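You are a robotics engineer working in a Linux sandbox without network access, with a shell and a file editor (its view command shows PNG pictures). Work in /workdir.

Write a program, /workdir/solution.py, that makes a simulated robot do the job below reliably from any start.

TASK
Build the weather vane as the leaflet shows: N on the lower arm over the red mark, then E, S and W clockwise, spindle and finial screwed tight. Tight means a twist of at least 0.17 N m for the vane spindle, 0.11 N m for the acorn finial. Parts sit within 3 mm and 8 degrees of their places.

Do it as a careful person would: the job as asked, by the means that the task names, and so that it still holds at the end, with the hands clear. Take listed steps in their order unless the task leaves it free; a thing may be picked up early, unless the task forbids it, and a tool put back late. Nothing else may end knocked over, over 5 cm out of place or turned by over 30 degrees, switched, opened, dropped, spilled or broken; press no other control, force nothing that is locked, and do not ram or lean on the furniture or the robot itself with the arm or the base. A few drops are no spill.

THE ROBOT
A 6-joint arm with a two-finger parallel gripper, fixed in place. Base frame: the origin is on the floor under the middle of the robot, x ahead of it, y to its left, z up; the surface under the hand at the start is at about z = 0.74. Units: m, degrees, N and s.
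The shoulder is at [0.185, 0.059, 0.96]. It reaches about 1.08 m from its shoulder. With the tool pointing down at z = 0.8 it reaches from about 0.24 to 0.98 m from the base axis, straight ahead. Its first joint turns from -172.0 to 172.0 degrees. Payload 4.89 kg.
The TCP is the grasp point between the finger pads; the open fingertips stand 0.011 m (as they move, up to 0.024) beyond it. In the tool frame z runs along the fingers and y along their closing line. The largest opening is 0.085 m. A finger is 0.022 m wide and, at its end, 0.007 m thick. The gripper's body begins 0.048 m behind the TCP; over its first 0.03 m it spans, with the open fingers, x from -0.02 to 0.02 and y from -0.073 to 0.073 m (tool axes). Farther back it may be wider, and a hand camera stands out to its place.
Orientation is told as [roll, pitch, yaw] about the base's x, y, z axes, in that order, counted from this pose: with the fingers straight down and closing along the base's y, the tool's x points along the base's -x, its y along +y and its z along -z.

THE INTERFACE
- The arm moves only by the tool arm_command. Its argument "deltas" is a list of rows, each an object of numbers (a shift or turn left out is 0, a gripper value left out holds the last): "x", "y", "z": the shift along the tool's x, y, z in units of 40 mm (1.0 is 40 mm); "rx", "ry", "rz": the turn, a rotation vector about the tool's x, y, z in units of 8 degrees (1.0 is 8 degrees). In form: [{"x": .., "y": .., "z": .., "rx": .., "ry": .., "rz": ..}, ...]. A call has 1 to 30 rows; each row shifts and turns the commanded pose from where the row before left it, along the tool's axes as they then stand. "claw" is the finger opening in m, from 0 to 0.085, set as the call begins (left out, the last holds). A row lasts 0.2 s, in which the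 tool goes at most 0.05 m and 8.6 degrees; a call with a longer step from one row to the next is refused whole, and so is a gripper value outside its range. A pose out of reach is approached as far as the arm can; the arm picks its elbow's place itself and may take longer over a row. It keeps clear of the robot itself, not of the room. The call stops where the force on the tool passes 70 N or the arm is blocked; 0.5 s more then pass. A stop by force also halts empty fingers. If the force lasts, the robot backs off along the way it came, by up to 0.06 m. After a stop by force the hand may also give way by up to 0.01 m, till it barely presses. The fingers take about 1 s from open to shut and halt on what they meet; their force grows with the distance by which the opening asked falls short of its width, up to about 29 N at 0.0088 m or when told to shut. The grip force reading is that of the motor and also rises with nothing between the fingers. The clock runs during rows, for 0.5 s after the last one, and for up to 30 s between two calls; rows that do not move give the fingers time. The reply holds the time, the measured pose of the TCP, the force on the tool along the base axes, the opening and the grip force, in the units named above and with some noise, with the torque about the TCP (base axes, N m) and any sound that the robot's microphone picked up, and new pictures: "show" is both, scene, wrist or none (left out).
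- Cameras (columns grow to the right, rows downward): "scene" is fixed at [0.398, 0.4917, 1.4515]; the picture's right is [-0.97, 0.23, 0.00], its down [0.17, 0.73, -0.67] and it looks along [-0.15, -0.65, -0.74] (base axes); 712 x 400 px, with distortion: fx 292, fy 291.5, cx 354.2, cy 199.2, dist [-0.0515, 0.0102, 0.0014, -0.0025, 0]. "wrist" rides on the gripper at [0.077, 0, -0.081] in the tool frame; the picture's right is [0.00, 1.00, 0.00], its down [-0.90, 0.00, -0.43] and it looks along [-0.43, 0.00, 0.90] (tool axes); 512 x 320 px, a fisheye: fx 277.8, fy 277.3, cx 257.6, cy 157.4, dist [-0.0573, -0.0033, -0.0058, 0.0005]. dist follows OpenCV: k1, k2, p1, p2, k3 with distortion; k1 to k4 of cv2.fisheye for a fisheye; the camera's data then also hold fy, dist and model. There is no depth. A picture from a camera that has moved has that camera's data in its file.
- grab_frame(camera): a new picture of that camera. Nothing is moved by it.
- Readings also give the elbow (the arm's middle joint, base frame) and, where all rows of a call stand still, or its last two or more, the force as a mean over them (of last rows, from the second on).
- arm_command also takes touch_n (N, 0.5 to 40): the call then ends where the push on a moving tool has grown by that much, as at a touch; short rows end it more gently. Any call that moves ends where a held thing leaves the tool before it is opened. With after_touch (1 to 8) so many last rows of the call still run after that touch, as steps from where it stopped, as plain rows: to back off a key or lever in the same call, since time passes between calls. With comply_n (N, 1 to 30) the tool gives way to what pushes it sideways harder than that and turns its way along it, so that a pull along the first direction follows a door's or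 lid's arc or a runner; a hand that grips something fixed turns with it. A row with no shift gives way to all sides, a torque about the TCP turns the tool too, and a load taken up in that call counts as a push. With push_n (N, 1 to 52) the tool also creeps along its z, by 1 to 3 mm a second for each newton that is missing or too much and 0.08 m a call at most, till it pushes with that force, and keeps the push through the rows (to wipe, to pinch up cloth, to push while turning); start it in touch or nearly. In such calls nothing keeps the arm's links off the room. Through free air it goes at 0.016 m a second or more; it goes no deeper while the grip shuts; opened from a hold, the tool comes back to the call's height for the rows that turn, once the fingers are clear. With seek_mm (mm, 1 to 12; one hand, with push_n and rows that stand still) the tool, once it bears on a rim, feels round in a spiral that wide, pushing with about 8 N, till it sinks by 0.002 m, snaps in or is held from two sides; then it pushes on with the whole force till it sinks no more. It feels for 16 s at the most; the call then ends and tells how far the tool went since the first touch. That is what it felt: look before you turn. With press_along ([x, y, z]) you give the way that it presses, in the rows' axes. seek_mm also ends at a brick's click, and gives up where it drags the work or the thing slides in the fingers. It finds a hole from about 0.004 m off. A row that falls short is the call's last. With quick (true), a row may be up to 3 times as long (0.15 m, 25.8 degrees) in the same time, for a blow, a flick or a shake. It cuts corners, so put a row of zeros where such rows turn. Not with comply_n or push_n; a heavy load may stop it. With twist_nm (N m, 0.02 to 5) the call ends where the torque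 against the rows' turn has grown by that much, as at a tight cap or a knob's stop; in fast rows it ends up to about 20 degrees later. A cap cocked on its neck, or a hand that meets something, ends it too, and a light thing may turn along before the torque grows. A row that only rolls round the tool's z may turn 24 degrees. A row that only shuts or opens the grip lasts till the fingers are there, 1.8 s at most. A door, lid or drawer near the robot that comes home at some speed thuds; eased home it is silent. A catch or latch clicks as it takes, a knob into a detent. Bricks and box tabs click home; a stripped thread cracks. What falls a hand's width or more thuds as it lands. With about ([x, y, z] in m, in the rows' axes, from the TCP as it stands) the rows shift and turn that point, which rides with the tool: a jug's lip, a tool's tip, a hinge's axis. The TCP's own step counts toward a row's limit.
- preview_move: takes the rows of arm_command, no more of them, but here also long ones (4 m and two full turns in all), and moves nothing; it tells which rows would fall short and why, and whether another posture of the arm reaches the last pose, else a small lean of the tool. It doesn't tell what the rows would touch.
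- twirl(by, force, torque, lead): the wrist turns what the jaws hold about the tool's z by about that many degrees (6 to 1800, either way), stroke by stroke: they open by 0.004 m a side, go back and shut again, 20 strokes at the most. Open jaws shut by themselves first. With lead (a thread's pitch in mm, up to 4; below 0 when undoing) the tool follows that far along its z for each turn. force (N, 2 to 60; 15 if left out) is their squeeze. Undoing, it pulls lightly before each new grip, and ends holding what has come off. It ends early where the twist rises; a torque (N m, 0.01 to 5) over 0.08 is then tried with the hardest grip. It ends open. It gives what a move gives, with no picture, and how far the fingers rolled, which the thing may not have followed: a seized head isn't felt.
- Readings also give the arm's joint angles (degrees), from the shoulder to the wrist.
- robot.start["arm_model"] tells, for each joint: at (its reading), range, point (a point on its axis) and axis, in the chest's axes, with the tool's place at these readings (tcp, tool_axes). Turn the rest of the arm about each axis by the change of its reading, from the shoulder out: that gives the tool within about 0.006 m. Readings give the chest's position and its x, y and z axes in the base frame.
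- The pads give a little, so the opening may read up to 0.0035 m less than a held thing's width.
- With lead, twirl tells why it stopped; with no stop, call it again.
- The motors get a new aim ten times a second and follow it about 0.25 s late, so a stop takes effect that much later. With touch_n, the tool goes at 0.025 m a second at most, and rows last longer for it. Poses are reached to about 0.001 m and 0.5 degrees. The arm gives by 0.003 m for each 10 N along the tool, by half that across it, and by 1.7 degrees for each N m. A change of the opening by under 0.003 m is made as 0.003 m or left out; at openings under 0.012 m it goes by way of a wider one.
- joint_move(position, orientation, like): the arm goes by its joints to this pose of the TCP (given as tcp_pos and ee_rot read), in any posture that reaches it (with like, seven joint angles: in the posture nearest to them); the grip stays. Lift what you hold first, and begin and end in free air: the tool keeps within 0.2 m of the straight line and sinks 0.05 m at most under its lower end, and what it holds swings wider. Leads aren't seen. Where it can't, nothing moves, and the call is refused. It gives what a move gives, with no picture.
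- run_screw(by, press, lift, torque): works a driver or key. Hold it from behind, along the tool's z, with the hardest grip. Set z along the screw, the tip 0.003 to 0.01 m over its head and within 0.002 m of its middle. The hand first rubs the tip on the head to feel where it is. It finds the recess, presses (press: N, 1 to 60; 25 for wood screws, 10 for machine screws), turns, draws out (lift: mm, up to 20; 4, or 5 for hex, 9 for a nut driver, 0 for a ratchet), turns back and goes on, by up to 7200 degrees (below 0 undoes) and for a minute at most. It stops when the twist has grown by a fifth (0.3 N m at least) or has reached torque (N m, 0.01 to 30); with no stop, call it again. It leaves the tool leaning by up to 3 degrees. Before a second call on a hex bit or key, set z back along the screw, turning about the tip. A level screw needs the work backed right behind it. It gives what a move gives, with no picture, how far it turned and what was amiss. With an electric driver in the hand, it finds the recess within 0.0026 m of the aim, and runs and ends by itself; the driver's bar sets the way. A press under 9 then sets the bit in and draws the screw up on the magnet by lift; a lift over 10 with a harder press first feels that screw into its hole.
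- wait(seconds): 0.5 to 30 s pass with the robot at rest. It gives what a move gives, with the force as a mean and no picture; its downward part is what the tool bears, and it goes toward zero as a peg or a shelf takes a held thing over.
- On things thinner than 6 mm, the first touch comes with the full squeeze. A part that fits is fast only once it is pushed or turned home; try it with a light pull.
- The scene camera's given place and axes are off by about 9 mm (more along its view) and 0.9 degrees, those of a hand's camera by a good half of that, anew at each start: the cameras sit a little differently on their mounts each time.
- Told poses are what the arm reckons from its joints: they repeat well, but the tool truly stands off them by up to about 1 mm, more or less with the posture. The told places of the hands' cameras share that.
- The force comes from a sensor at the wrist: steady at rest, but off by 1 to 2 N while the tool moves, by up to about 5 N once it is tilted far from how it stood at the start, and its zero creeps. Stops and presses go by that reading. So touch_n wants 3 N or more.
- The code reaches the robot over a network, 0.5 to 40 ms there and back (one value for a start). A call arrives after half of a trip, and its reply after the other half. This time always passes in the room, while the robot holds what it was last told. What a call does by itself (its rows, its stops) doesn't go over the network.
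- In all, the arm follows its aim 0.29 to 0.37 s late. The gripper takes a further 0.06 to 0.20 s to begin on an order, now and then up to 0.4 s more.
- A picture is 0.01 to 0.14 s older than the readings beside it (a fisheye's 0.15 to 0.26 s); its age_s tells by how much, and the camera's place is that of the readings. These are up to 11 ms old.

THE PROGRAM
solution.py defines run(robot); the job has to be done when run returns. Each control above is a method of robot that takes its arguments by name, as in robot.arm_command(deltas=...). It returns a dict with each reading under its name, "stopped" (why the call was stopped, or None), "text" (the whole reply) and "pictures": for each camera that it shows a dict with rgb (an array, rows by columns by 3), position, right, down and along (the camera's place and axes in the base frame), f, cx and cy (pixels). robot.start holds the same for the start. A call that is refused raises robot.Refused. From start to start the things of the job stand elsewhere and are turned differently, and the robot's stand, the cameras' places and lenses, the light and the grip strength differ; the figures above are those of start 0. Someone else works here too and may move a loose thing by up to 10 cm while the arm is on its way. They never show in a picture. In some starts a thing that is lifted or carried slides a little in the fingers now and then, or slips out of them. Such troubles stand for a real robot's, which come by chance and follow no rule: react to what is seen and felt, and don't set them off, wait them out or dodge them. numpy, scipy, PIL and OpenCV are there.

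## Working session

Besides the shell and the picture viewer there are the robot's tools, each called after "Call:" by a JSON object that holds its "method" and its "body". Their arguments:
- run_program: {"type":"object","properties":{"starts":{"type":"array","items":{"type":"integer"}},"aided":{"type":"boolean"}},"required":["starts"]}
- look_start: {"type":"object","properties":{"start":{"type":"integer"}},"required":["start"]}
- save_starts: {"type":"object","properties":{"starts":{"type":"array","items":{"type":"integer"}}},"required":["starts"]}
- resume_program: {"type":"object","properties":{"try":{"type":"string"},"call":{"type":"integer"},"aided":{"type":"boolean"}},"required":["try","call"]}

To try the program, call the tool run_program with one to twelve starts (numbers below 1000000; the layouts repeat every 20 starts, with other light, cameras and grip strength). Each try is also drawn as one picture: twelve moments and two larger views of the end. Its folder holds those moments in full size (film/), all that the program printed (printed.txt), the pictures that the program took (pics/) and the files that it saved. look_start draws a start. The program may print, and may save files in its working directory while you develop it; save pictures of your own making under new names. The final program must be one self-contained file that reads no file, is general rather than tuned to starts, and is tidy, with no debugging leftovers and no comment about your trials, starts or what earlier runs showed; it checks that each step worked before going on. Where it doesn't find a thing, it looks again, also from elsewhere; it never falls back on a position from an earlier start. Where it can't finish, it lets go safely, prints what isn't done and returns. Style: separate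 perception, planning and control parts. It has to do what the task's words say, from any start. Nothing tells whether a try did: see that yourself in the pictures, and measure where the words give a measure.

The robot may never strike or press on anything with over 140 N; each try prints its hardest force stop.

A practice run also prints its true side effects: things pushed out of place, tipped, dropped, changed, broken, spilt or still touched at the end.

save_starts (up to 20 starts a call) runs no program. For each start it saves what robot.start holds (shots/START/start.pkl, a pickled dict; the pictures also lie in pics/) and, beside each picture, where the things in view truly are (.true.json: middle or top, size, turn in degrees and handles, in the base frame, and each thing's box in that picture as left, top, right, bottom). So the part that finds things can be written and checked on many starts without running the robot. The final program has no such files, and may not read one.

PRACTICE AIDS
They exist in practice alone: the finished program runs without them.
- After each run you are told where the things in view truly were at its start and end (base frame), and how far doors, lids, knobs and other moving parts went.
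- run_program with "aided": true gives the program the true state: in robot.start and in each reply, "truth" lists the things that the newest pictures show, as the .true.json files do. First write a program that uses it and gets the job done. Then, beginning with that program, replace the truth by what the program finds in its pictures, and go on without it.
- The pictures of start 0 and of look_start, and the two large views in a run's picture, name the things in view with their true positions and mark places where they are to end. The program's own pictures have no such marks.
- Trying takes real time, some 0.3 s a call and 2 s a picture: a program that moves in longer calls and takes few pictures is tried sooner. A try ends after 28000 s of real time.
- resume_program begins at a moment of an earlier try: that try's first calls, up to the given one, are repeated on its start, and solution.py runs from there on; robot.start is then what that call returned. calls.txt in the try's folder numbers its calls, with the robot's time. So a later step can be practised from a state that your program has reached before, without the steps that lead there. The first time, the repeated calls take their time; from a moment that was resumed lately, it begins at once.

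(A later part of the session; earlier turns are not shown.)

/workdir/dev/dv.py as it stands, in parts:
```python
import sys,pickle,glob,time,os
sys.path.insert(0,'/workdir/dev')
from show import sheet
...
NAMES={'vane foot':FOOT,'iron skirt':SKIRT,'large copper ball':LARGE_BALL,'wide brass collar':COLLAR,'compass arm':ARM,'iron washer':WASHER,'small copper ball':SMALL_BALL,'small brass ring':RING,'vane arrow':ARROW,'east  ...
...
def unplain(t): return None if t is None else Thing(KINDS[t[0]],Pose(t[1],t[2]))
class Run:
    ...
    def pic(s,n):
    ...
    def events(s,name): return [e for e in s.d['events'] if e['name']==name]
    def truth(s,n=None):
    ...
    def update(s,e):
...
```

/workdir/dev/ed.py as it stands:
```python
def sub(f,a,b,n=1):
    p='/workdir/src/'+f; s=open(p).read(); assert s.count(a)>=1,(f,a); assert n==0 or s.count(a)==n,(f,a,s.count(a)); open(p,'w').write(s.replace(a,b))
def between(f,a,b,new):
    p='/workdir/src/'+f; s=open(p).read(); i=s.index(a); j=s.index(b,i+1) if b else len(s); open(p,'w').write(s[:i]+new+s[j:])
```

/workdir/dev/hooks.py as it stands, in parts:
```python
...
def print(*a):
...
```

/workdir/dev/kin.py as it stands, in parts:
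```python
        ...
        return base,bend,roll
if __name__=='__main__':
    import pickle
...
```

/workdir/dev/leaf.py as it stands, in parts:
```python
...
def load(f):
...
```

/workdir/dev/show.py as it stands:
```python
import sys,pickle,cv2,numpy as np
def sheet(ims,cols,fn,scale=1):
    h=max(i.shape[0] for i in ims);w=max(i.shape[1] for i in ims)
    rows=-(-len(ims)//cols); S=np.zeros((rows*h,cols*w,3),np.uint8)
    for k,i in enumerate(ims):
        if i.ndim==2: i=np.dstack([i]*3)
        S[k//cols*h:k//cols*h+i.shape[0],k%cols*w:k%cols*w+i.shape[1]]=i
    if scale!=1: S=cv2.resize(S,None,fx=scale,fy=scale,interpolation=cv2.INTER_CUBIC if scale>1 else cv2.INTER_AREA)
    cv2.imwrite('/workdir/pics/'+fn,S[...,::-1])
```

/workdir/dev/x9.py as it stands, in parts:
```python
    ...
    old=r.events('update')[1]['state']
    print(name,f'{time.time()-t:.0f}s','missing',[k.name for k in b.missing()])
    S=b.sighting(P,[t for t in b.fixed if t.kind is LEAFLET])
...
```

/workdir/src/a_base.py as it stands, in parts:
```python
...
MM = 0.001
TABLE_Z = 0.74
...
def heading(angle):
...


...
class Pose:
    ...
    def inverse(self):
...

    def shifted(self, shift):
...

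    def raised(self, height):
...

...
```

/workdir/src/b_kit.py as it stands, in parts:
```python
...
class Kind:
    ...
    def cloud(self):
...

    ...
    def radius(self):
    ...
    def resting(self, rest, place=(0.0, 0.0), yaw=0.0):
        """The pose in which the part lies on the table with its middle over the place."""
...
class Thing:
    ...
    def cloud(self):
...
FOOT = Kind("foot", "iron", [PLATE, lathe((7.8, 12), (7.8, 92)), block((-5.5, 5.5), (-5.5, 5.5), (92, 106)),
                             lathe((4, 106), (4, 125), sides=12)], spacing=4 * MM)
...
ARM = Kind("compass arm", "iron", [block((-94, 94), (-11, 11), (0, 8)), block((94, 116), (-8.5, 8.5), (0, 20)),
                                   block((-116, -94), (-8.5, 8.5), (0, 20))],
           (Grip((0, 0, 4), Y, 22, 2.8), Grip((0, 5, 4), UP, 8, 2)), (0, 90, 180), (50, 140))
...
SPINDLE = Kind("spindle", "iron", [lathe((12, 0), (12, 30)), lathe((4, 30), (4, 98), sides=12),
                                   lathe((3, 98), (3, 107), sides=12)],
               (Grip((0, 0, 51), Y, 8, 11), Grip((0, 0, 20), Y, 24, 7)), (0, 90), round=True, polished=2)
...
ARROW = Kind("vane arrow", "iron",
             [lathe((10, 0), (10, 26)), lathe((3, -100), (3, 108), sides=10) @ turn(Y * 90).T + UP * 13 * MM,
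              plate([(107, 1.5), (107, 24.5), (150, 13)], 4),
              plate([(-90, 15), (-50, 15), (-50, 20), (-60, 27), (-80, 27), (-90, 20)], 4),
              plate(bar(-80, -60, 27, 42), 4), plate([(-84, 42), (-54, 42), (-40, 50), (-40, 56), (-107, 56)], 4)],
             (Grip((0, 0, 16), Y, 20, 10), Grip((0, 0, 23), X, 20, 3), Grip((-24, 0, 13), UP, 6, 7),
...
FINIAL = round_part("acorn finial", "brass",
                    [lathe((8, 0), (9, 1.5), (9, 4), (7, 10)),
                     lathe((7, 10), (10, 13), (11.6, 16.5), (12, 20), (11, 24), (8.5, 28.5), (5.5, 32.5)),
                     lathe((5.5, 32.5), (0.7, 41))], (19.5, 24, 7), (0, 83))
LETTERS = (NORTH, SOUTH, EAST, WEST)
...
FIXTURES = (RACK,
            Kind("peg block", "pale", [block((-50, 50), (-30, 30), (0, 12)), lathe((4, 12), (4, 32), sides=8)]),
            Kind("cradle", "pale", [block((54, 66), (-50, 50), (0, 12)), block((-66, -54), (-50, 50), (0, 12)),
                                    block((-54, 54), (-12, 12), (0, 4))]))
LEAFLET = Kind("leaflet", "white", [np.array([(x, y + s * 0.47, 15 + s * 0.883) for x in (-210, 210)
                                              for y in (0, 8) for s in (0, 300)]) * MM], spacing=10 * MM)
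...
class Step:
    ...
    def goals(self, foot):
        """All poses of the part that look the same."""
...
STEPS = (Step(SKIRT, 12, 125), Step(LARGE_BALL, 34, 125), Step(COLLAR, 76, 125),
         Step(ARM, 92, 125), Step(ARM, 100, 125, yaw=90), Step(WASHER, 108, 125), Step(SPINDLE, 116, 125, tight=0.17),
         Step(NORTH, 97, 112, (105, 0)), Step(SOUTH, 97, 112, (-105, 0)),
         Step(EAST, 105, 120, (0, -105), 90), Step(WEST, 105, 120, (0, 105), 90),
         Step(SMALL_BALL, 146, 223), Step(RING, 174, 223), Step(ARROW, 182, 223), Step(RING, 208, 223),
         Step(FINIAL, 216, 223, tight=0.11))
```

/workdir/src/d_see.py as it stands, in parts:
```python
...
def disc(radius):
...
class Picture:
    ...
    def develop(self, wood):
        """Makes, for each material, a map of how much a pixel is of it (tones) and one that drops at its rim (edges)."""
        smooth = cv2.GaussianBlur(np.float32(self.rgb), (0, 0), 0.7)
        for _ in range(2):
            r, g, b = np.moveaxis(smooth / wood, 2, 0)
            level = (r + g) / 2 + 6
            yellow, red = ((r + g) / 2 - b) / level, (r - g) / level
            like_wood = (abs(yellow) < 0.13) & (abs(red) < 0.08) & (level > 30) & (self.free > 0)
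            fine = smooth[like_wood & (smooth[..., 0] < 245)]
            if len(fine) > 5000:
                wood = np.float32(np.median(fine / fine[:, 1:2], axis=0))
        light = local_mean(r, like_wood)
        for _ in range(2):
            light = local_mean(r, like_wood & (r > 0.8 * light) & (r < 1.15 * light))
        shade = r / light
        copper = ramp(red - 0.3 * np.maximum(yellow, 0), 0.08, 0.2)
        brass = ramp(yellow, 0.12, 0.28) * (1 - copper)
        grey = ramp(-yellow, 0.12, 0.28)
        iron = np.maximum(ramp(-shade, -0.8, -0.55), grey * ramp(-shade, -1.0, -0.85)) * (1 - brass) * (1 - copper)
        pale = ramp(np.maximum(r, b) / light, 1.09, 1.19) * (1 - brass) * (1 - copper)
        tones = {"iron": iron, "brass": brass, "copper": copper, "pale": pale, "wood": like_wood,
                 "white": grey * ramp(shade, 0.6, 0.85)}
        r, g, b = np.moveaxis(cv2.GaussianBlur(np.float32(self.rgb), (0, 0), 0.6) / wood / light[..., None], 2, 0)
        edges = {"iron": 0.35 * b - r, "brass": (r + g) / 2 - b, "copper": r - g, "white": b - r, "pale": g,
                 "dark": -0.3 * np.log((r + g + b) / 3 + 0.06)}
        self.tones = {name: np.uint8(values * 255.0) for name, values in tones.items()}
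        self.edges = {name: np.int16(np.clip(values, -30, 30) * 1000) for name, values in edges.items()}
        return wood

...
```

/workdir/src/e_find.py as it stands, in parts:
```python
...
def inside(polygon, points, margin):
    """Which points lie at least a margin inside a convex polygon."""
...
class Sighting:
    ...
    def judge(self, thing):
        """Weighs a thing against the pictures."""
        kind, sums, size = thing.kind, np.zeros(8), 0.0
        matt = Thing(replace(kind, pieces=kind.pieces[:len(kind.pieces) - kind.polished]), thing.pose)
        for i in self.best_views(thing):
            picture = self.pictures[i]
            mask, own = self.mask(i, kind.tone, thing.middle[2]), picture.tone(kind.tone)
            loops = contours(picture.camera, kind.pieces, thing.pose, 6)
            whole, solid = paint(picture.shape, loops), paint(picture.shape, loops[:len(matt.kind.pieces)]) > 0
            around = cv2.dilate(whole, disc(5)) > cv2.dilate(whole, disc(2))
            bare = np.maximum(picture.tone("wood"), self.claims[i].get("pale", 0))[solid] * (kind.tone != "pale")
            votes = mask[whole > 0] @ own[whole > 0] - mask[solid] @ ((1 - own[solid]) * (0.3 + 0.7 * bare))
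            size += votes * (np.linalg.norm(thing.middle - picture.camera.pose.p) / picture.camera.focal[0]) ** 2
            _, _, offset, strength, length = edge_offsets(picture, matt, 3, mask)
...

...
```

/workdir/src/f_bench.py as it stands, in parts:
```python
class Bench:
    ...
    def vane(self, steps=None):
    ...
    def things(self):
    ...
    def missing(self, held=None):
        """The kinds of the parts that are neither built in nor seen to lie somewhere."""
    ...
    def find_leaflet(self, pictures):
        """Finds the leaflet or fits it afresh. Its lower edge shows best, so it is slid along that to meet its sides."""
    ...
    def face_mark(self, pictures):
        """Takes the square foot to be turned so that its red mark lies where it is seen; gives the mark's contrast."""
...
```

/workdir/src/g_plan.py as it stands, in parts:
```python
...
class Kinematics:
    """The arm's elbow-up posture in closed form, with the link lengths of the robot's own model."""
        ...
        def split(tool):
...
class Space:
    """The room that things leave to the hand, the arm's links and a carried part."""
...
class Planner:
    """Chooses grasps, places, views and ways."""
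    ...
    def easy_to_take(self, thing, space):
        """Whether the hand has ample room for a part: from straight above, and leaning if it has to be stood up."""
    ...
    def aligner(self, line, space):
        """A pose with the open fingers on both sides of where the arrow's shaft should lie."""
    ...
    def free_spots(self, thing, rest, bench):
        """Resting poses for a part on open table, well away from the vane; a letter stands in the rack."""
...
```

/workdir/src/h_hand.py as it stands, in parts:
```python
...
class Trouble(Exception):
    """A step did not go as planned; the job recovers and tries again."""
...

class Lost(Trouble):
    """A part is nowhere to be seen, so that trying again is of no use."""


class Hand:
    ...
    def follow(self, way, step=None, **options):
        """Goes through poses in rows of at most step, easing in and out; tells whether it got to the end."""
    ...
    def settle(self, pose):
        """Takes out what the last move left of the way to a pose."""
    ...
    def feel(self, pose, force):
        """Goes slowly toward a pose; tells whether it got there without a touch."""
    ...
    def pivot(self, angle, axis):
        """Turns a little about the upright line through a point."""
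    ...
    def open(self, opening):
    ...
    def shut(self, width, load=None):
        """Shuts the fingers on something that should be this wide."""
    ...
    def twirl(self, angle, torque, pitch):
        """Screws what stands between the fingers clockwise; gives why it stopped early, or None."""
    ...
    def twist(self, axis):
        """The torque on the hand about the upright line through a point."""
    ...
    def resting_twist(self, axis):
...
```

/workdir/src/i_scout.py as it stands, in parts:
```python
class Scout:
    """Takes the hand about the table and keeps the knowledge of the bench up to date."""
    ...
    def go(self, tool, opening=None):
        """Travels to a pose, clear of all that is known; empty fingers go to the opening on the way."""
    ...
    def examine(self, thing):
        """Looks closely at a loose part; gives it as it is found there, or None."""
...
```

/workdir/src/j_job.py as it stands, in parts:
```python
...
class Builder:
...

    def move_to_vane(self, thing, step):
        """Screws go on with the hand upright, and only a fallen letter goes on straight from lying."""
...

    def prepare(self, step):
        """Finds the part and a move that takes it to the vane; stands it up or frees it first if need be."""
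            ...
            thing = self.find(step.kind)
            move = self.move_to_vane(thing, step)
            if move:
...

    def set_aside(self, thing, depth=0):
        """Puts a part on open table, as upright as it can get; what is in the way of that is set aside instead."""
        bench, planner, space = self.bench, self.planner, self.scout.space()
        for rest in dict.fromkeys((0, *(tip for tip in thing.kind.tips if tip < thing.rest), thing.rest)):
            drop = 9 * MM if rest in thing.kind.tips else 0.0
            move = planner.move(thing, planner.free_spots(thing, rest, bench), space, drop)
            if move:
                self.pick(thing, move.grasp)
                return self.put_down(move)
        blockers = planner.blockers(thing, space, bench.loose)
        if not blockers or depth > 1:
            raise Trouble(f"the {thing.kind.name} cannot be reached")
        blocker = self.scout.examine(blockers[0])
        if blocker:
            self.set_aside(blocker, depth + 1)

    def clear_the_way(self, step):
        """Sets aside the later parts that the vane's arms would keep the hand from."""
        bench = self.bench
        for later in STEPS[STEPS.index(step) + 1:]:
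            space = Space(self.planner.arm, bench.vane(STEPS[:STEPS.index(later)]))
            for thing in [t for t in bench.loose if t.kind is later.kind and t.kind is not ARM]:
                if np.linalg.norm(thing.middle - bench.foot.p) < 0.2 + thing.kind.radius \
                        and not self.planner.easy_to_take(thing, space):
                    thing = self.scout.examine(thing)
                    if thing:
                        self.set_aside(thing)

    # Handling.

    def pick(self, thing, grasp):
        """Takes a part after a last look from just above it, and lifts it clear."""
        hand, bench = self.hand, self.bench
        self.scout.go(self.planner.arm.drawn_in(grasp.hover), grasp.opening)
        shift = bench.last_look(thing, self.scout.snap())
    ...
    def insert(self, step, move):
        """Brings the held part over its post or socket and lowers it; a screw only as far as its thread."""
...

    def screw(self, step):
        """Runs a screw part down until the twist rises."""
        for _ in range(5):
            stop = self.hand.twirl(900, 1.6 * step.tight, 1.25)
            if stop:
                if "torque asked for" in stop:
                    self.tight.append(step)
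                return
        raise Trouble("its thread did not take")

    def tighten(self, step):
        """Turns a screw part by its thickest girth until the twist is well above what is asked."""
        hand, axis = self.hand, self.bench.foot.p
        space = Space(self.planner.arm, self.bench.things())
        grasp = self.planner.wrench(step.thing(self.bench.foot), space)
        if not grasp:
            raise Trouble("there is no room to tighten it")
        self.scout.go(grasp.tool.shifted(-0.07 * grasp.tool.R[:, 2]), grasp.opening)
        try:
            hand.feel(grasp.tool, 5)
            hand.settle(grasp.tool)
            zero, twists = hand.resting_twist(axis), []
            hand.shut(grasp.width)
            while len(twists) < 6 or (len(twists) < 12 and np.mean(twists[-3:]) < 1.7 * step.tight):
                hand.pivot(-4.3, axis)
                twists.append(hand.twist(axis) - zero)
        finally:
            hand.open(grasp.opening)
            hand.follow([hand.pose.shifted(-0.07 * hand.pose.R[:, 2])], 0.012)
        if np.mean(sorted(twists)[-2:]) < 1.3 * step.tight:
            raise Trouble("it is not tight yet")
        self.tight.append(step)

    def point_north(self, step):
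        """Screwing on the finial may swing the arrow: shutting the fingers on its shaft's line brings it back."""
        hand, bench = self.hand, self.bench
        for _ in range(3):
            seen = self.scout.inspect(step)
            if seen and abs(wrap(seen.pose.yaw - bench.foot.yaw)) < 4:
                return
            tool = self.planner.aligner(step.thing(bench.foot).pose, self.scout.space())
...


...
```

View /workdir/pics/a.png

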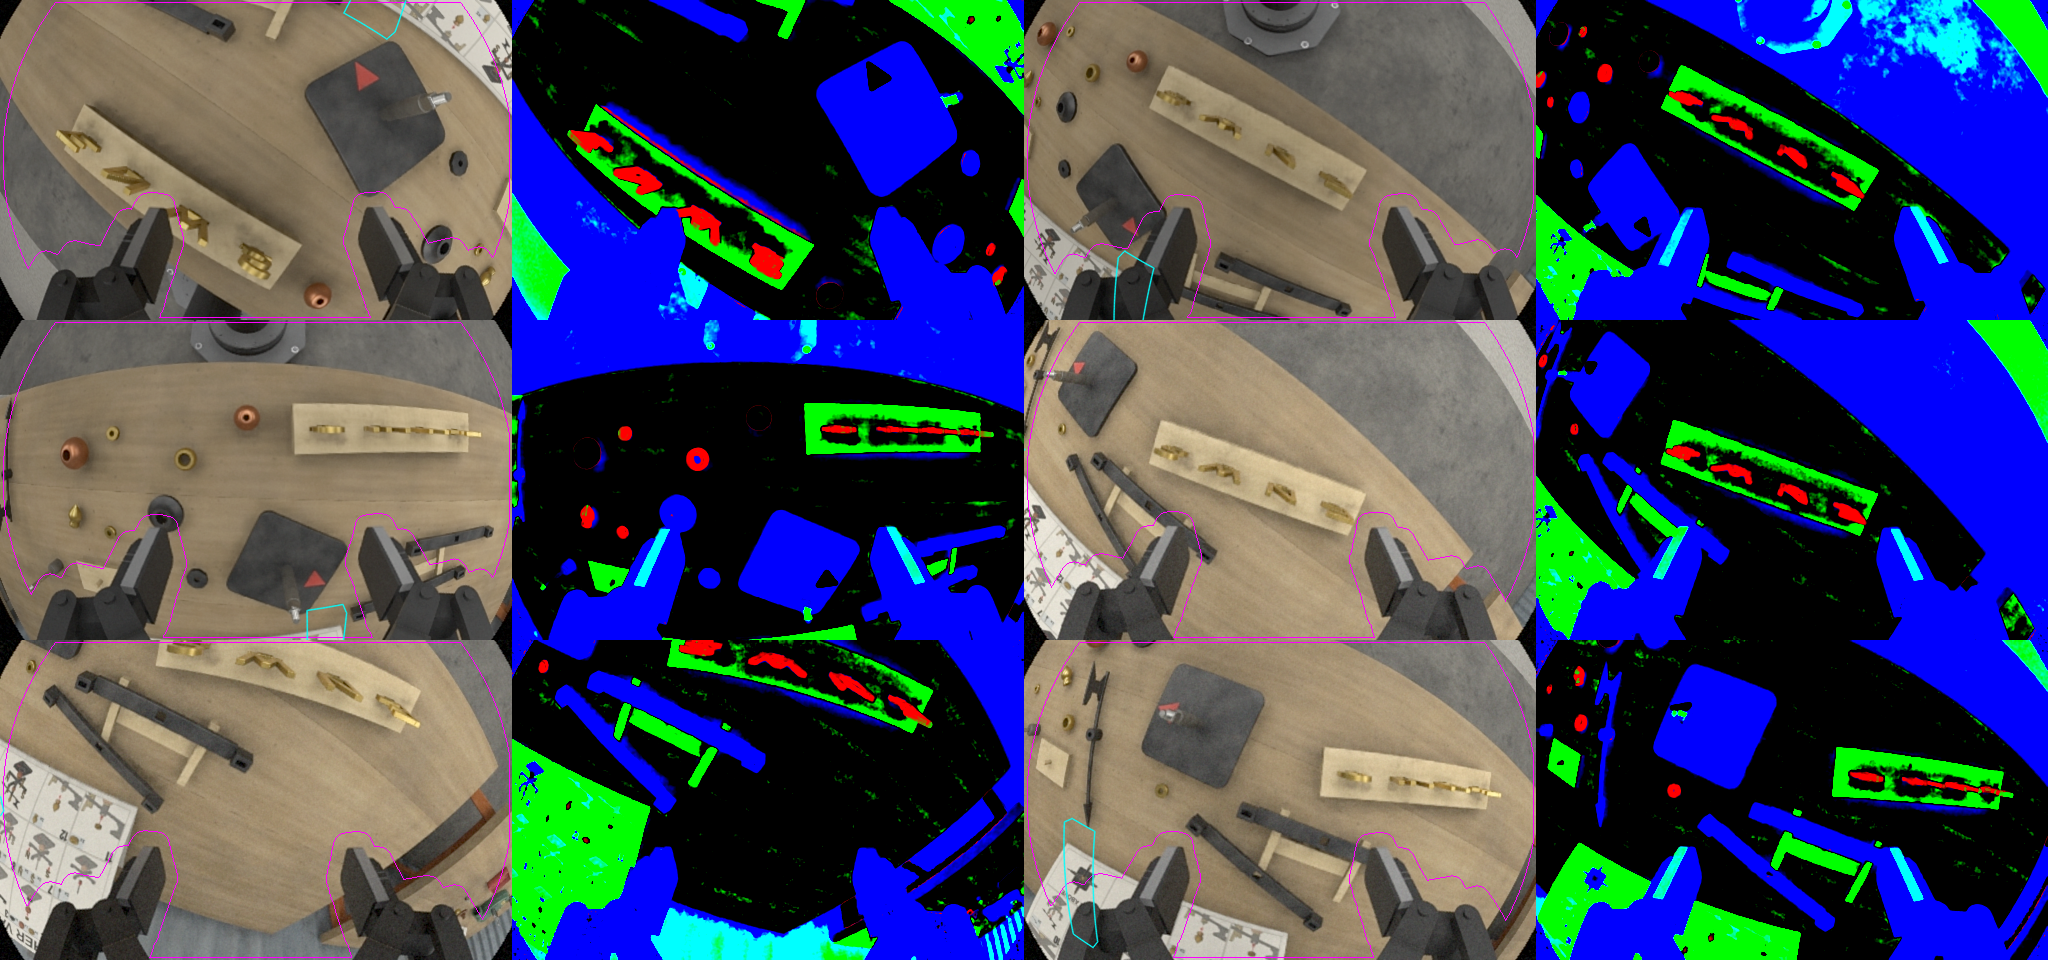

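```bash
cd /workdir/dev; export OMP_NUM_THREADS=1; cat > /tmp/e2.py <<'E'
import sys; sys.path.insert(0,'/workdir/dev')
from ed import *
sub('d_see.py','''        tones = {"iron": iron,''','''        under_brass = cv2.morphologyEx(np.maximum(pale, brass), cv2.MORPH_CLOSE, disc(7)) * cv2.dilate(brass, disc(10))
        pale = np.maximum(pale, under_brass)
        tones = {"iron": iron,''')
sub('e_find.py',''' * (kind.tone != "pale")''','')
E
python /tmp/e2.py; sed -i '/mark/d;/C=r.events/d;/P=\[r.pic(n) for n in sorted/d' x9.py; (python x9.py 021_start18 021_start19 021_start12 021_start13 021_start14 021_start15 021_start16 021_start17 019_start0 > o1.txt 2>&1 &) ; python x9.py 020_start11 017_start5 019_start10 019_start4  020_start1  020_start3 020_start6 020_start7 020_start8 020_start9 > o2.txt 2>&1; cat o1.txt o2.txt | cut -c1-150
```

```text
021_start18 24s missing []
    letter rack [ 501. -136.  752.] -135 old None c0.73 s0.64 m38.8
    peg block [ 345. -654.  756.] 52 old [ 345. -654.  756.] c0.68 s0.75 m11.6
    cradle [ 736. -274.  746.] -146 old [ 736. -274.  746.] c0.70 s0.69 m11.3
    ['finial:?f0.00']
021_start19 24s missing []
    letter rack [ 599. -134.  752.] -115 old [ 599. -134.  752.] c0.76 s0.72 m47.2
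    cradle [ 741. -246.  746.] -117 old [ 741. -246.  746.] c0.79 s0.72 m16.2
    peg block [ 360. -644.  756.] -135 old [ 360. -644.  756.] c0.69 s0.72 m11.9
    ['finial:?f0.00']
021_start12 25s missing []
    letter rack [ 739. -145.  752.] 34 old [ 739. -145.  752.] c0.83 s0.72 m57.1
    peg block [ 526. -681.  756.] 73 old [ 526. -681.  756.] c0.66 s0.79 m10.4
    cradle [ 856. -349.  746.] -142 old [ 856. -349.  746.] c0.58 s0.60 m5.7
    []
021_start13 23s missing []
    letter rack [ 719. -146.  752.] -145 old [ 719. -146.  752.] c0.84 s0.76 m57.8
    peg block [ 435. -610.  756.] -120 old [ 435. -610.  756.] c0.65 s0.63 m8.2
    cradle [ 861. -204.  746.] 30 old [ 861. -204.  746.] c0.59 s0.58 m5.6
    ['finial:?f0.00']
021_start14 21s missing []
    letter rack [ 634. -209.  752.] 47 old [ 634. -209.  752.] c0.79 s0.68 m47.1
    peg block [ 441. -706.  756.] 48 old [ 441. -706.  756.] c0.52 s0.64 m2.5
    cradle [ 676. -726.  746.] -49 old [ 676. -726.  746.] c0.31 s0.35 m0.4
    ['finial:?f0.00']
021_start15 27s missing []
    letter rack [650. -10. 752.] 39 old [650. -10. 752.] c0.77 s0.67 m46.5
    peg block [ 679. -591.  756.] -48 old [ 679. -591.  756.] c0.35 s0.67 m6.3
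    cradle [ 835. -123.  746.] -136 old [ 835. -123.  746.] c0.50 s0.53 m3.4
    ['finial:?f0.00']
021_start16 24s missing []
    letter rack [ 626. -118.  752.] 66 old [ 626. -118.  752.] c0.82 s0.72 m55.2
    cradle [ 824. -179.  746.] -132 old [ 824. -179.  746.] c0.77 s0.62 m11.6
    peg block [ 480. -586.  756.] -152 old [ 480. -586.  756.] c0.68 s0.69 m10.6
    ['finial:?f0.00']
021_start17 21s missing []
    letter rack [ 674. -248.  752.] -134 old [ 674. -248.  752.] c0.74 s0.61 m37.0
    cradle [ 775. -351.  746.] -129 old [ 775. -351.  746.] c0.70 s0.57 m9.7
    peg block [ 367. -690.  756.] -126 old [ 367. -690.  756.] c0.64 s0.63 m8.7
    []
019_start0 27s missing ['letter E']
    letter rack [634. -42. 752.] 54 old [634. -42. 752.] c0.83 s0.73 m55.8
    cradle [ 745. -123.  746.] 33 old [ 745. -123.  746.] c0.67 s0.66 m10.7
    peg block [ 396. -538.  756.] -135 old [ 396. -538.  756.] c0.68 s0.64 m9.8
    []
020_start11 24s missing []
    letter rack [ 450. -120.  752.] 49 old None c0.67 s0.61 m31.0
    cradle [ 668. -223.  746.] -121 old [ 668. -223.  746.] c0.63 s0.56 m8.3
    peg block [ 325. -610.  756.] -135 old [ 325. -610.  756.] c0.66 s0.64 m8.2
    []
017_start5 21s missing []
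    letter rack [ 830. -104.  752.] 64 old None c0.71 s0.83 m44.7
    peg block [ 575. -644.  756.] 45 old [ 575. -644.  756.] c0.63 s0.56 m7.0
    cradle [ 878. -280.  746.] 46 old [ 878. -280.  746.] c0.58 s0.59 m6.1
    ['finial:?f0.00']
019_start10 24s missing []
    letter rack [ 571. -132.  752.] 41 old [ 571. -132.  752.] c0.79 s0.70 m50.0
    peg block [ 361. -644.  756.] -135 old [ 361. -644.  756.] c0.71 s0.70 m12.0
    cradle [ 697. -163.  746.] 45 old [ 697. -163.  746.] c0.59 s0.58 m7.5
    []
019_start4 23s missing []
    letter rack [577. -84. 752.] -135 old [577. -84. 752.] c0.81 s0.74 m53.6
    cradle [ 758. -253.  746.] 51 old [ 758. -253.  746.] c0.71 s0.68 m10.9
    peg block [ 896. -416.  756.] 145 old [ 896. -416.  756.] c0.30 s0.85 m5.6
    ['finial:?f0.00', '**letter E:[ 1. -0.  0.] y-178 l0/0 f0.00']
020_start1 23s missing []
    letter rack [ 649. -120.  752.] -145 old [ 649. -120.  752.] c0.77 s0.72 m52.5
    cradle [ 822. -252.  746.] 44 old [ 822. -252.  746.] c0.73 s0.68 m11.6
    peg block [ 416. -617.  756.] -150 old [ 416. -617.  756.] c0.58 s0.44 m4.3
    []
020_start3 24s missing []
    letter rack [676. -85. 752.] -148 old [676. -85. 752.] c0.84 s0.65 m50.8
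    cradle [ 835. -230.  746.] -138 old [ 835. -230.  746.] c0.74 s0.66 m12.2
    peg block [ 449. -581.  756.] 37 old [ 449. -581.  756.] c0.59 s0.66 m5.4
    ['finial:?f0.00']
020_start6 23s missing []
    letter rack [714. -48. 752.] -135 old [714. -48. 752.] c0.78 s0.63 m43.2
    peg block [ 484. -557.  756.] -136 old [ 484. -557.  756.] c0.78 s0.77 m18.0
    cradle [ 849. -184.  746.] 46 old [ 849. -184.  746.] c0.70 s0.60 m9.9
    ['finial:?f0.00']
020_start7 22s missing ['letter E']
    letter rack [686. -75. 752.] 43 old [686. -75. 752.] c0.86 s0.65 m58.3
    cradle [ 853. -267.  746.] -138 old [ 853. -267.  746.] c0.72 s0.59 m11.1
    peg block [ 538. -669.  756.] -137 old [ 538. -669.  756.] c0.66 s0.58 m7.5
    ['finial:?f0.00', '**letter S:[153. 143.   1.] y0 l0/0 f0.00']
020_start8 19s missing []
    letter rack [ 739. -106.  752.] -140 old [ 739. -106.  752.] c0.81 s0.74 m55.1
    cradle [ 891. -226.  746.] 45 old [ 891. -226.  746.] c0.73 s0.62 m9.4
    peg block [ 539. -614.  756.] 40 old [ 539. -614.  756.] c0.55 s0.78 m3.2
    ['finial:?f0.00', '**letter N:[-0.  1.  0.] y-179 l0/0 f0.00']
020_start9 23s missing ['letter N', 'letter E', 'letter W']
    letter rack [ 730. -163.  752.] 44 old [ 730. -163.  752.] c0.87 s0.77 m63.5
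    cradle [ 860. -366.  746.] -143 old [ 860. -366.  746.] c0.62 s0.63 m5.3
    peg block [ 502. -716.  756.] 45 old [ 502. -716.  756.] c0.60 s0.60 m5.1
    ['**letter S:[151. 148.   1.] y1 l0/0 f0.00']
```

```bash
cd /workdir/dev; export OMP_NUM_THREADS=1; cat > /tmp/e3.py <<'E'
import sys; sys.path.insert(0,'/workdir/dev')
from ed import *
sub('e_find.py','''self.claims[i].get("pale", 0))[solid]''','''self.claims[i].get("pale", 0))[solid] * (kind.tone != "pale")''')
sub('h_hand.py','''class Lost(Trouble):''','''class NoWay(Trouble):
    """The hand has no way to take a part."""


class Lost(Trouble):''')
between('j_job.py','    def move_to_vane','    def prepare','''    def move_to_vane(self, thing, step, space):
        """Screws go on with the hand upright, and only a fallen letter goes on straight from lying."""
        if thing.kind in LETTERS:
            slide, most_tilt = 0.0, 50.0
        elif thing.pose.lean > 35:
            return None
        else:
            slide, most_tilt = (0.0, 1.0) if step.tight else (max(0.0, step.entry - step.seat - 20) * MM, 35.0)
        return self.planner.move(thing, step.goals(self.bench.foot), space, slide, most_tilt)

''')
sub('j_job.py','self.move_to_vane(thing, step)','self.move_to_vane(thing, step, self.scout.space())')
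between('j_job.py','    def set_aside','    # Handling','''    def set_aside(self, thing, depth=0):
        """Puts a part on open table, as upright as it can get; what is in the way of that is set aside instead."""
        bench, planner, space = self.bench, self.planner, self.scout.space()
        rests = (0, *(tip for tip in thing.kind.tips if tip < thing.rest), thing.rest)
        for rest in dict.fromkeys(thing.kind.rests if thing.kind in LETTERS and thing.rest == 0 else rests):
            spots = planner.free_spots(thing, rest, bench)
            move = planner.move(thing, spots, space) or planner.move(thing, spots, space, 9 * MM)
            if move:
                self.pick(thing, move.grasp)
                return self.put_down(move)
        blockers = planner.blockers(thing, space, bench.loose)
        if not blockers or depth > 1:
            raise NoWay(f"the {thing.kind.name} cannot be reached")
        blocker = self.scout.examine(blockers[0])
        if blocker:
            self.set_aside(blocker, depth + 1)

    def clear_the_way(self, step):
        """Sets aside the later parts that the vane's arms would keep the hand from."""
        bench = self.bench
        for later in STEPS[STEPS.index(step) + 1:]:
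            space = Space(self.planner.arm, bench.vane(STEPS[:STEPS.index(later)]))
            for thing in [t for t in bench.loose if t.kind is later.kind and t.kind is not ARM]:
                if np.linalg.norm(thing.middle - bench.foot.p) > 0.2 + thing.kind.radius:
                    continue
                if self.move_to_vane(thing, later, space) if thing.kind in LETTERS else \\
                        self.planner.easy_to_take(thing, space):
                    continue
                thing = self.scout.examine(thing)
                if thing:
                    with suppress(NoWay):
                        self.set_aside(thing)

''')
between('j_job.py','    def screw','    def point_north','''    def screw(self, step):
        """Runs a screw part down until the twist rises. The pads may also slip on it, which is not felt."""
        for _ in range(4):
            stop = self.hand.twirl(900, 1.6 * step.tight, 1.25)
            if stop:
                if "torque asked for" in stop:
                    self.tight.append(step)
                return

    def tighten(self, step):
        """Turns a screw part on until the twist is well above what is asked, or is all that the pads can give."""
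        twists = []
        for _ in range(3):
            twists = sorted(twists + self.wrench(step))[-3:]
            if np.mean(twists) > 1.5 * step.tight:
                break
        if np.mean(twists) < 1.2 * step.tight:
            raise Trouble("it is not tight yet")
        self.tight.append(step)

    def wrench(self, step):
        """Takes a screw part by its thickest girth and turns it in small steps; gives the twist felt at each."""
        hand, axis = self.hand, self.bench.foot.p
        grasp = self.planner.wrench(step.thing(self.bench.foot), self.scout.space())
        if not grasp:
            raise Trouble("there is no room to tighten it")
        self.scout.go(grasp.tool.shifted(-0.07 * grasp.tool.R[:, 2]), grasp.opening)
        try:
            hand.feel(grasp.tool, 5)
            hand.settle(grasp.tool)
            zero, twists = hand.resting_twist(axis), []
            hand.shut(grasp.width)
            while len(twists) < 6 or (len(twists) < 12 and np.mean(twists[-3:]) < 1.7 * step.tight):
                hand.pivot(-4.3, axis)
                twists.append(hand.twist(axis) - zero)
            return twists
        finally:
            hand.open(grasp.opening)
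            hand.follow([hand.pose.shifted(-0.07 * hand.pose.R[:, 2])], 0.012)

''')
E
python /tmp/e3.py; cat > sim.py <<'E'
from dv import *
import sys,types
RUNS={0:'019_start0',1:'020_start1',2:'017_start2',3:'020_start3',4:'019_start4',5:'017_start5',6:'020_start6',7:'020_start7',8:'020_start8',9:'020_start9',10:'019_start10',11:'020_start11',**{i:f'021_start{i}' for i in range(12,20)}}
def layout(i):
    f=f'/workdir/dev/lay{i}.pkl'
    if not os.path.exists(f):
        r=Run(RUNS[i]); E=r.events('update'); b=r.bench(E[0]['state']); P=[r.pic(n) for n in E[0]['args'][0]]
        b.face_mark(P[5:12]); b.find_leaflet(P); b.update(P,b.table,b.loose+[t for t in b.fixed if t.kind in FIXTURES])
        T=r.truth(E[0]['n']); b.loose=[t for t in b.loose if t.kind not in LETTERS]
        for u in T:
            k=NAMES.get(u['name'])
            if k in LETTERS and not any(t.kind is k for t in b.loose): b.loose.append(Thing(k,k.resting(0,u['centre'],u['yaw']).raised(.009)))
        pl=lambda t:(t.kind.name,t.pose.p,t.pose.R)
        pickle.dump((r.d['start'],dict(table=b.table,foot=(b.foot.p,b.foot.R),fixed=[pl(t) for t in b.fixed],loose=[pl(t) for t in b.loose],built=[],facing=None)),open(f,'wb'))
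    s,st=pickle.load(open(f,'rb')); return s,Run.bench(None,st)
class Sim(Builder):
    def __init__(s,start,bench):
        s.bench=bench; s.planner=Planner(Kinematics(start)); s.scout=Scout(None,s.planner,bench); s.scout.examine=lambda t:t; s.log=[]
    def find(s,kind): return min((t for t in s.bench.loose if t.kind is kind),key=lambda t:np.linalg.norm(t.middle-s.bench.foot.p))
    def pick(s,thing,grasp): s.bench.loose.remove(thing); s.last=thing
    def put_down(s,move):
        k=move.grasp.load.kind; t=Thing(k,move.goal); lean=move.goal.lean
        for tip in k.tips:
            if abs(lean-tip)<1: t=Thing(k,k.resting(max(r for r in k.rests if r<tip),t.middle,t.pose.yaw))
        s.bench.loose.append(t); s.log.append(f"{k.name.split()[-1]}{s.last.rest}>{lean:.0f}t{180-move.grasp.tool.lean:.0f}"+(f's{move.short*1000:.0f}' if move.short else ''))
    def add(s,step):
        if step.kind is ARM: s.clear_the_way(step)
        t,m=s.prepare(step); s.pick(t,m.grasp); s.bench.built.append(step)
        tilt=180-m.grasp.tool.lean
        if tilt>25: s.log.append(f"[{step.kind.name.split()[-1]} t{tilt:.0f}]")
        if step.tight and not s.planner.wrench(step.thing(s.bench.foot),s.scout.space()): s.log.append('NO WRENCH '+step.kind.name)
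        return m
    def copy(s):
        import copy
        c=copy.copy(s); c.bench=copy.copy(s.bench); c.bench.loose=list(s.bench.loose); c.bench.built=list(s.bench.built); c.scout=Scout(None,s.planner,c.bench); c.scout.examine=lambda t:t; c.log=[]; return c
if __name__=='__main__':
    for i in map(int,sys.argv[1:]):
        t=time.time(); s=Sim(*layout(i)); print(i,[k.name for k in s.bench.missing()],end=' ')
        try:
            for step in STEPS: s.add(step)
            if not s.planner.aligner(STEPS[13].thing(s.bench.foot).pose,s.scout.space()): s.log.append('NO ALIGNER')
        except Trouble as e: s.log.append(f'FAIL {step.kind.name}: {e}')
        print(' '.join(s.log),f'{time.time()-t:.0f}s',flush=True)
E
ls ../runs/*start2/log.pkl ../runs/*start5/log.pkl; (python sim.py 0 1 2 3 4 5 6 7 8 9 > o1.txt 2>&1 &) ; python sim.py 10 11 12 13 14 15 16 17 18 19 > o2.txt 2>&1; sleep 20; cat o1.txt o2.txt
```

```text
../runs/014_start2/log.pkl
../runs/014_start5/log.pkl
../runs/016_start2/log.pkl
../runs/017_start2/log.pkl
../runs/017_start5/log.pkl
0 [] ball0>0t0 ring0>0t0 ring0>0t10 arrow0>0t0 finial83>83t0 finial83>0t45 61s
1 [] finial83>0t45 41s
2 [] finial83>0t45 43s
3 [] ring0>0t0 finial83>0t45 51s
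4 [] ring0>0t0 finial83>0t45 47s
5 [] ring0>0t0 finial83>0t45 49s
6 [] ball0>0t0 finial83>0t45 52s
7 [] ring0>0t0 finial83>83t0 finial83>0t45 46s
8 [] washer0>0t0 arrow-90>90t0 ring0>0t0 finial83>0t45 arrow-90>0t45 62s
9 [] ball0>0t0 finial83>0t45 45s
10 [] washer0>0t0 finial83>83t0 finial83>0t45 54s
11 [] finial83>0t45 46s
12 [] finial83>0t45 46s
13 [] washer0>0t0 ball0>0t0 finial83>83t0 finial83>0t45 51s
14 [] ball0>0t0 finial83>0t45 49s
15 [] finial83>83t0 finial83>0t45 52s
16 [] ball0>0t0 ring0>0t0 ring0>0t0 finial83>83t0 finial83>83t0 finial83>0t45 51s
17 [] washer0>0t0 ring0>0t0 finial83>83t0 finial83>0t45 53s
18 [] ring0>0t0 arrow0>0t0 finial83>83t0 finial83>0t45 46s
19 [] finial83>83t0 finial83>0t45 42s
```

```bash
cd /workdir/dev; export OMP_NUM_THREADS=1; cat > sim2.py <<'E'
from sim import *
pl=lambda t:(t.kind.name,t.pose.p,t.pose.R)
def states(i):
    f=f'/workdir/dev/lays{i}.pkl'
    if not os.path.exists(f):
        s=Sim(*layout(i)); out=[]
        for step in STEPS:
            out.append([pl(t) for t in s.bench.loose]); s.add(step)
        pickle.dump(out,open(f,'wb'))
    return pickle.load(open(f,'rb'))
def scenario(seed,mode):
    rng=np.random.default_rng(seed); i=int(rng.integers(20)); k=int(rng.integers(16))
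    s=Sim(*layout(i)); b=s.bench; b.loose=[unplain(t) for t in states(i)[k]]; b.built=list(STEPS[:k]); step=STEPS[k]
    t=s.find(step.kind); b.loose.remove(t); sp=s.scout.space()
    for _ in range(300):
        if mode=='move':
            if t.kind in LETTERS: return None
            c=t.middle+heading(rng.uniform(0,360))*rng.uniform(.04,.1); rest=t.rest; yaw=t.pose.yaw+rng.uniform(-20,20)
        else:
            rest=rng.choice([r for r in t.kind.rests if r or t.kind not in (*LETTERS,ARROW,SPINDLE,FINIAL)]); yaw=rng.uniform(0,360)
            goal=step.thing(b.foot).middle
            c=goal+heading(rng.uniform(0,360))*rng.uniform(.02,.12) if mode=='near' else t.middle+(goal-t.middle)*rng.uniform(0,1)+heading(rng.uniform(0,360))*rng.uniform(0,.05)
        n=Thing(t.kind,t.kind.resting(int(rest),c,yaw))
        for base in [Thing(FOOT,b.foot)]*(mode!='move')+b.fixed*(mode!='move'):
            p=base.pose(base.kind.pieces[0])
            if base.kind is not LEAFLET and inside(p[:,:2],n.middle,0.003): n=Thing(n.kind,n.pose.raised(p[:,2].max()-TABLE_Z+.0002))
        others=[o for o in b.things()]
        def hits(o):
            if np.linalg.norm(o.middle-n.middle)>o.kind.radius+n.kind.radius: return False
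            for piece in map(o.pose,o.kind.pieces):
                e=ConvexHull(piece).equations
                if ((n.cloud@e[:,:3].T+e[:,3]).max(1)<(-.0001 if mode!='move' else .015)).any(): return True
            return False
        if inside(b.table,n.cloud,0.02).all() and not any(map(hits,others)): break
    else: return None
    b.loose.append(n); return s,step,n,i,k
if __name__=='__main__':
    mode=sys.argv[1]
    for seed in (range(int(sys.argv[2]),int(sys.argv[3])) if len(sys.argv)==4 else map(int,sys.argv[2].split(','))):
        sc=scenario(seed,mode)
        if not sc: continue
        s,step,n,i,k=sc; t=time.time(); loc=s.bench.foot.inverse()(n.middle)*1000
        try: s.add(step)
        except Trouble as e: s.log.append(f'FAIL {e}')
        print(mode,seed,f'L{i} k{k}',n.kind.name,n.rest,loc.round().astype(int).tolist(),f'r{s.planner.arm.radius(n.middle):.2f}',' '.join(s.log),f'{time.time()-t:.0f}s',flush=True)
E
(python -c "
from sim2 import *
for i in range(10): states(i)" > /dev/null 2>&1 &) ; python -c "
from sim2 import *
for i in range(10,20): states(i)"; sleep 15; ls lays*.pkl | wc -l
```

```text
20
```

```bash
cd /workdir/dev; export OMP_NUM_THREADS=1; (timeout 560 python sim2.py near 0 100 > o1.txt 2>&1 &) ; timeout 560 python sim2.py way 100 200 > o2.txt 2>&1; wc -l o1.txt o2.txt; grep -h FAIL o1.txt o2.txt | sort -k5,7
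```

```text
   77 o1.txt
  100 o2.txt
  177 total
near 10 L15 k15 acorn finial 83 [55, 102, 12] r0.39 FAIL the acorn finial cannot be reached 4s
near 4 L14 k15 acorn finial 83 [-33, 54, 24] r0.49 FAIL the acorn finial cannot be reached 6s
near 51 L7 k15 acorn finial 83 [29, -31, 24] r0.71 FAIL the acorn finial cannot be reached 6s
near 64 L10 k15 acorn finial 83 [46, -25, 24] r0.63 FAIL the acorn finial cannot be reached 7s
way 101 L6 k15 acorn finial 83 [43, -37, 24] r0.56 FAIL the acorn finial cannot be reached 6s
way 147 L1 k15 acorn finial 83 [9, 134, 12] r0.57 FAIL the acorn finial cannot be reached 2s
way 183 L19 k15 acorn finial 83 [-55, 30, 24] r0.50 FAIL the acorn finial cannot be reached 3s
near 12 L12 k4 compass arm 0 [53, -52, 22] r0.83 FAIL the compass arm cannot be reached 0s
near 2 L16 k4 compass arm 0 [60, 16, 22] r0.52 FAIL the compass arm cannot be reached 1s
near 71 L19 k4 compass arm 0 [-52, 24, 22] r0.50 FAIL the compass arm cannot be reached 1s
way 157 L0 k4 compass arm 0 [-38, 31, 22] r0.53 FAIL the compass arm cannot be reached 1s
way 187 L11 k4 compass arm 0 [64, 28, 22] r0.57 FAIL the compass arm cannot be reached 1s
near 58 L10 k4 compass arm 180 [18, 29, 22] r0.58 FAIL the compass arm cannot be reached 2s
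way 155 L2 k4 compass arm 180 [33, 45, 22] r0.65 FAIL the compass arm cannot be reached 2s
near 20 L17 k4 compass arm 90 [-39, 36, 23] r0.58 FAIL the compass arm cannot be reached 1s
near 54 L6 k3 compass arm 90 [32, 9, 23] r0.61 ball0>0t0 FAIL the compass arm cannot be reached 8s
near 53 L15 k0 iron skirt 130 [49, 12, 29] r0.47 FAIL the iron skirt cannot be reached 3s
near 22 L15 k5 iron washer 0 [-11, -105, 4] r0.60 FAIL the iron washer cannot be reached 7s
near 35 L2 k5 iron washer 0 [21, -113, 4] r0.81 FAIL the iron washer cannot be reached 6s
near 49 L0 k5 iron washer 0 [57, 4, 16] r0.48 FAIL the iron washer cannot be reached 6s
near 8 L14 k5 iron washer 0 [-1, 64, 16] r0.48 FAIL the iron washer cannot be reached 6s
way 167 L15 k1 large copper ball 90 [94, 11, 24] r0.46 FAIL the large copper ball cannot be reached 3s
near 69 L1 k9 letter E -90 [-68, -104, 3] r0.81 FAIL the letter E cannot be reached 7s
way 138 L12 k9 letter E -90 [21, -118, 3] r0.89 FAIL the letter E cannot be reached 7s
near 16 L10 k9 letter E 90 [-13, -210, 3] r0.82 FAIL the letter E cannot be reached 2s
way 145 L10 k9 letter E 90 [115, -26, 3] r0.64 FAIL the letter E cannot be reached 3s
way 165 L11 k7 letter N -90 [105, 9, 3] r0.61 FAIL the letter N cannot be reached 3s
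way 169 L18 k7 letter N -90 [5, 140, 3] r0.53 FAIL the letter N cannot be reached 3s
near 33 L17 k7 letter N 90 [51, -58, 15] r0.49 FAIL the letter N cannot be reached 8s
way 135 L9 k8 letter S -90 [-97, -11, 3] r0.78 FAIL the letter S cannot be reached 3s
way 190 L6 k8 letter S 90 [-141, -7, 4] r0.66 W0>0t0 FAIL the letter S cannot be reached 8s
way 193 L12 k8 letter S 90 [-4, 111, 3] r0.66 FAIL the letter S cannot be reached 2s
way 105 L5 k10 letter W -90 [-129, 21, 3] r0.75 FAIL the letter W cannot be reached 2s
way 121 L5 k10 letter W -90 [-95, 40, 3] r0.76 FAIL the letter W cannot be reached 10s
way 131 L9 k10 letter W -90 [38, -37, 15] r0.65 FAIL the letter W cannot be reached 3s
near 31 L10 k14 small brass ring 0 [25, -43, 16] r0.65 FAIL the small brass ring cannot be reached 43s
near 42 L1 k12 small brass ring 0 [-8, -96, 4] r0.77 FAIL the small brass ring cannot be reached 9s
near 5 L13 k12 small brass ring 0 [-42, -24, 16] r0.55 FAIL the small brass ring cannot be reached 40s
near 74 L3 k14 small brass ring 0 [29, -82, 4] r0.73 FAIL the small brass ring cannot be reached 40s
near 76 L11 k12 small brass ring 0 [29, 47, 16] r0.54 FAIL the small brass ring cannot be reached 42s
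way 117 L2 k14 small brass ring 0 [-120, -13, 4] r0.73 FAIL the small brass ring cannot be reached 9s
way 124 L17 k12 small brass ring 0 [31, 24, 16] r0.57 FAIL the small brass ring cannot be reached 41s
way 170 L15 k12 small brass ring 0 [-27, 30, 16] r0.49 FAIL the small brass ring cannot be reached 40s
way 174 L7 k14 small brass ring 0 [-39, 8, 16] r0.78 FAIL the small brass ring cannot be reached 11s
way 197 L18 k14 small brass ring 0 [-27, -45, 16] r0.54 FAIL the small brass ring cannot be reached 44s
near 23 L0 k11 small copper ball 0 [-85, 0, 14] r0.52 FAIL the small copper ball cannot be reached 11s
near 37 L3 k11 small copper ball 90 [25, -45, 28] r0.73 FAIL the small copper ball cannot be reached 5s
near 40 L11 k11 small copper ball 0 [89, -1, 14] r0.61 FAIL the small copper ball cannot be reached 9s
near 56 L7 k11 small copper ball 0 [-40, 63, 26] r0.78 FAIL the small copper ball cannot be reached 42s
way 115 L12 k11 small copper ball 90 [-95, 54, 16] r0.71 FAIL the small copper ball cannot be reached 2s
way 129 L11 k6 spindle 90 [-18, -55, 24] r0.61 FAIL the spindle cannot be reached 3s
near 67 L15 k6 spindle 90 [-3, 50, 24] r0.46 FAIL the spindle cannot be reached 2s
near 19 L11 k6 spindle 90 [-54, -82, 12] r0.62 FAIL the spindle cannot be reached 2s
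near 70 L12 k6 spindle 90 [52, 6, 24] r0.77 FAIL the spindle cannot be reached 2s
near 48 L2 k6 spindle 90 [61, -29, 24] r0.73 FAIL the spindle cannot be reached 1s
near 17 L14 k13 vane arrow -90 [-65, -35, 22] r0.58 FAIL the vane arrow cannot be reached 3s
near 72 L19 k13 vane arrow -90 [-86, -12, 10] r0.53 FAIL the vane arrow cannot be reached 5s
way 137 L9 k13 vane arrow -90 [1, 64, 22] r0.69 FAIL the vane arrow cannot be reached 3s
near 13 L17 k13 vane arrow 90 [112, 78, 10] r0.64 FAIL the vane arrow cannot be reached 2s
near 14 L3 k13 vane arrow 90 [61, -45, 22] r0.77 FAIL the vane arrow cannot be reached 3s
near 28 L13 k13 vane arrow 90 [42, 15, 22] r0.62 FAIL the vane arrow cannot be reached 4s
near 55 L19 k13 vane arrow 90 [37, -49, 22] r0.40 FAIL the vane arrow cannot be reached 4s
near 9 L8 k13 vane arrow 90 [-20, 28, 22] r0.67 FAIL the vane arrow cannot be reached 3s
way 104 L14 k13 vane arrow 90 [-20, -54, 22] r0.60 FAIL the vane arrow cannot be reached 3s
way 120 L6 k13 vane arrow 90 [102, 21, 11] r0.61 FAIL the vane arrow cannot be reached 2s
near 11 L2 k2 wide brass collar 90 [18, -36, 27] r0.73 FAIL the wide brass collar cannot be reached 3s
near 25 L10 k2 wide brass collar 90 [-80, -78, 14] r0.70 FAIL the wide brass collar cannot be reached 3s
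way 116 L4 k2 wide brass collar 90 [30, 28, 27] r0.52 FAIL the wide brass collar cannot be reached 3s
way 172 L6 k2 wide brass collar 90 [19, 53, 27] r0.66 collar90>90t10 collar90>90t0 collar90>90t0 collar90>90t0 collar90>90t0 FAIL no way to take it was found 7s
```

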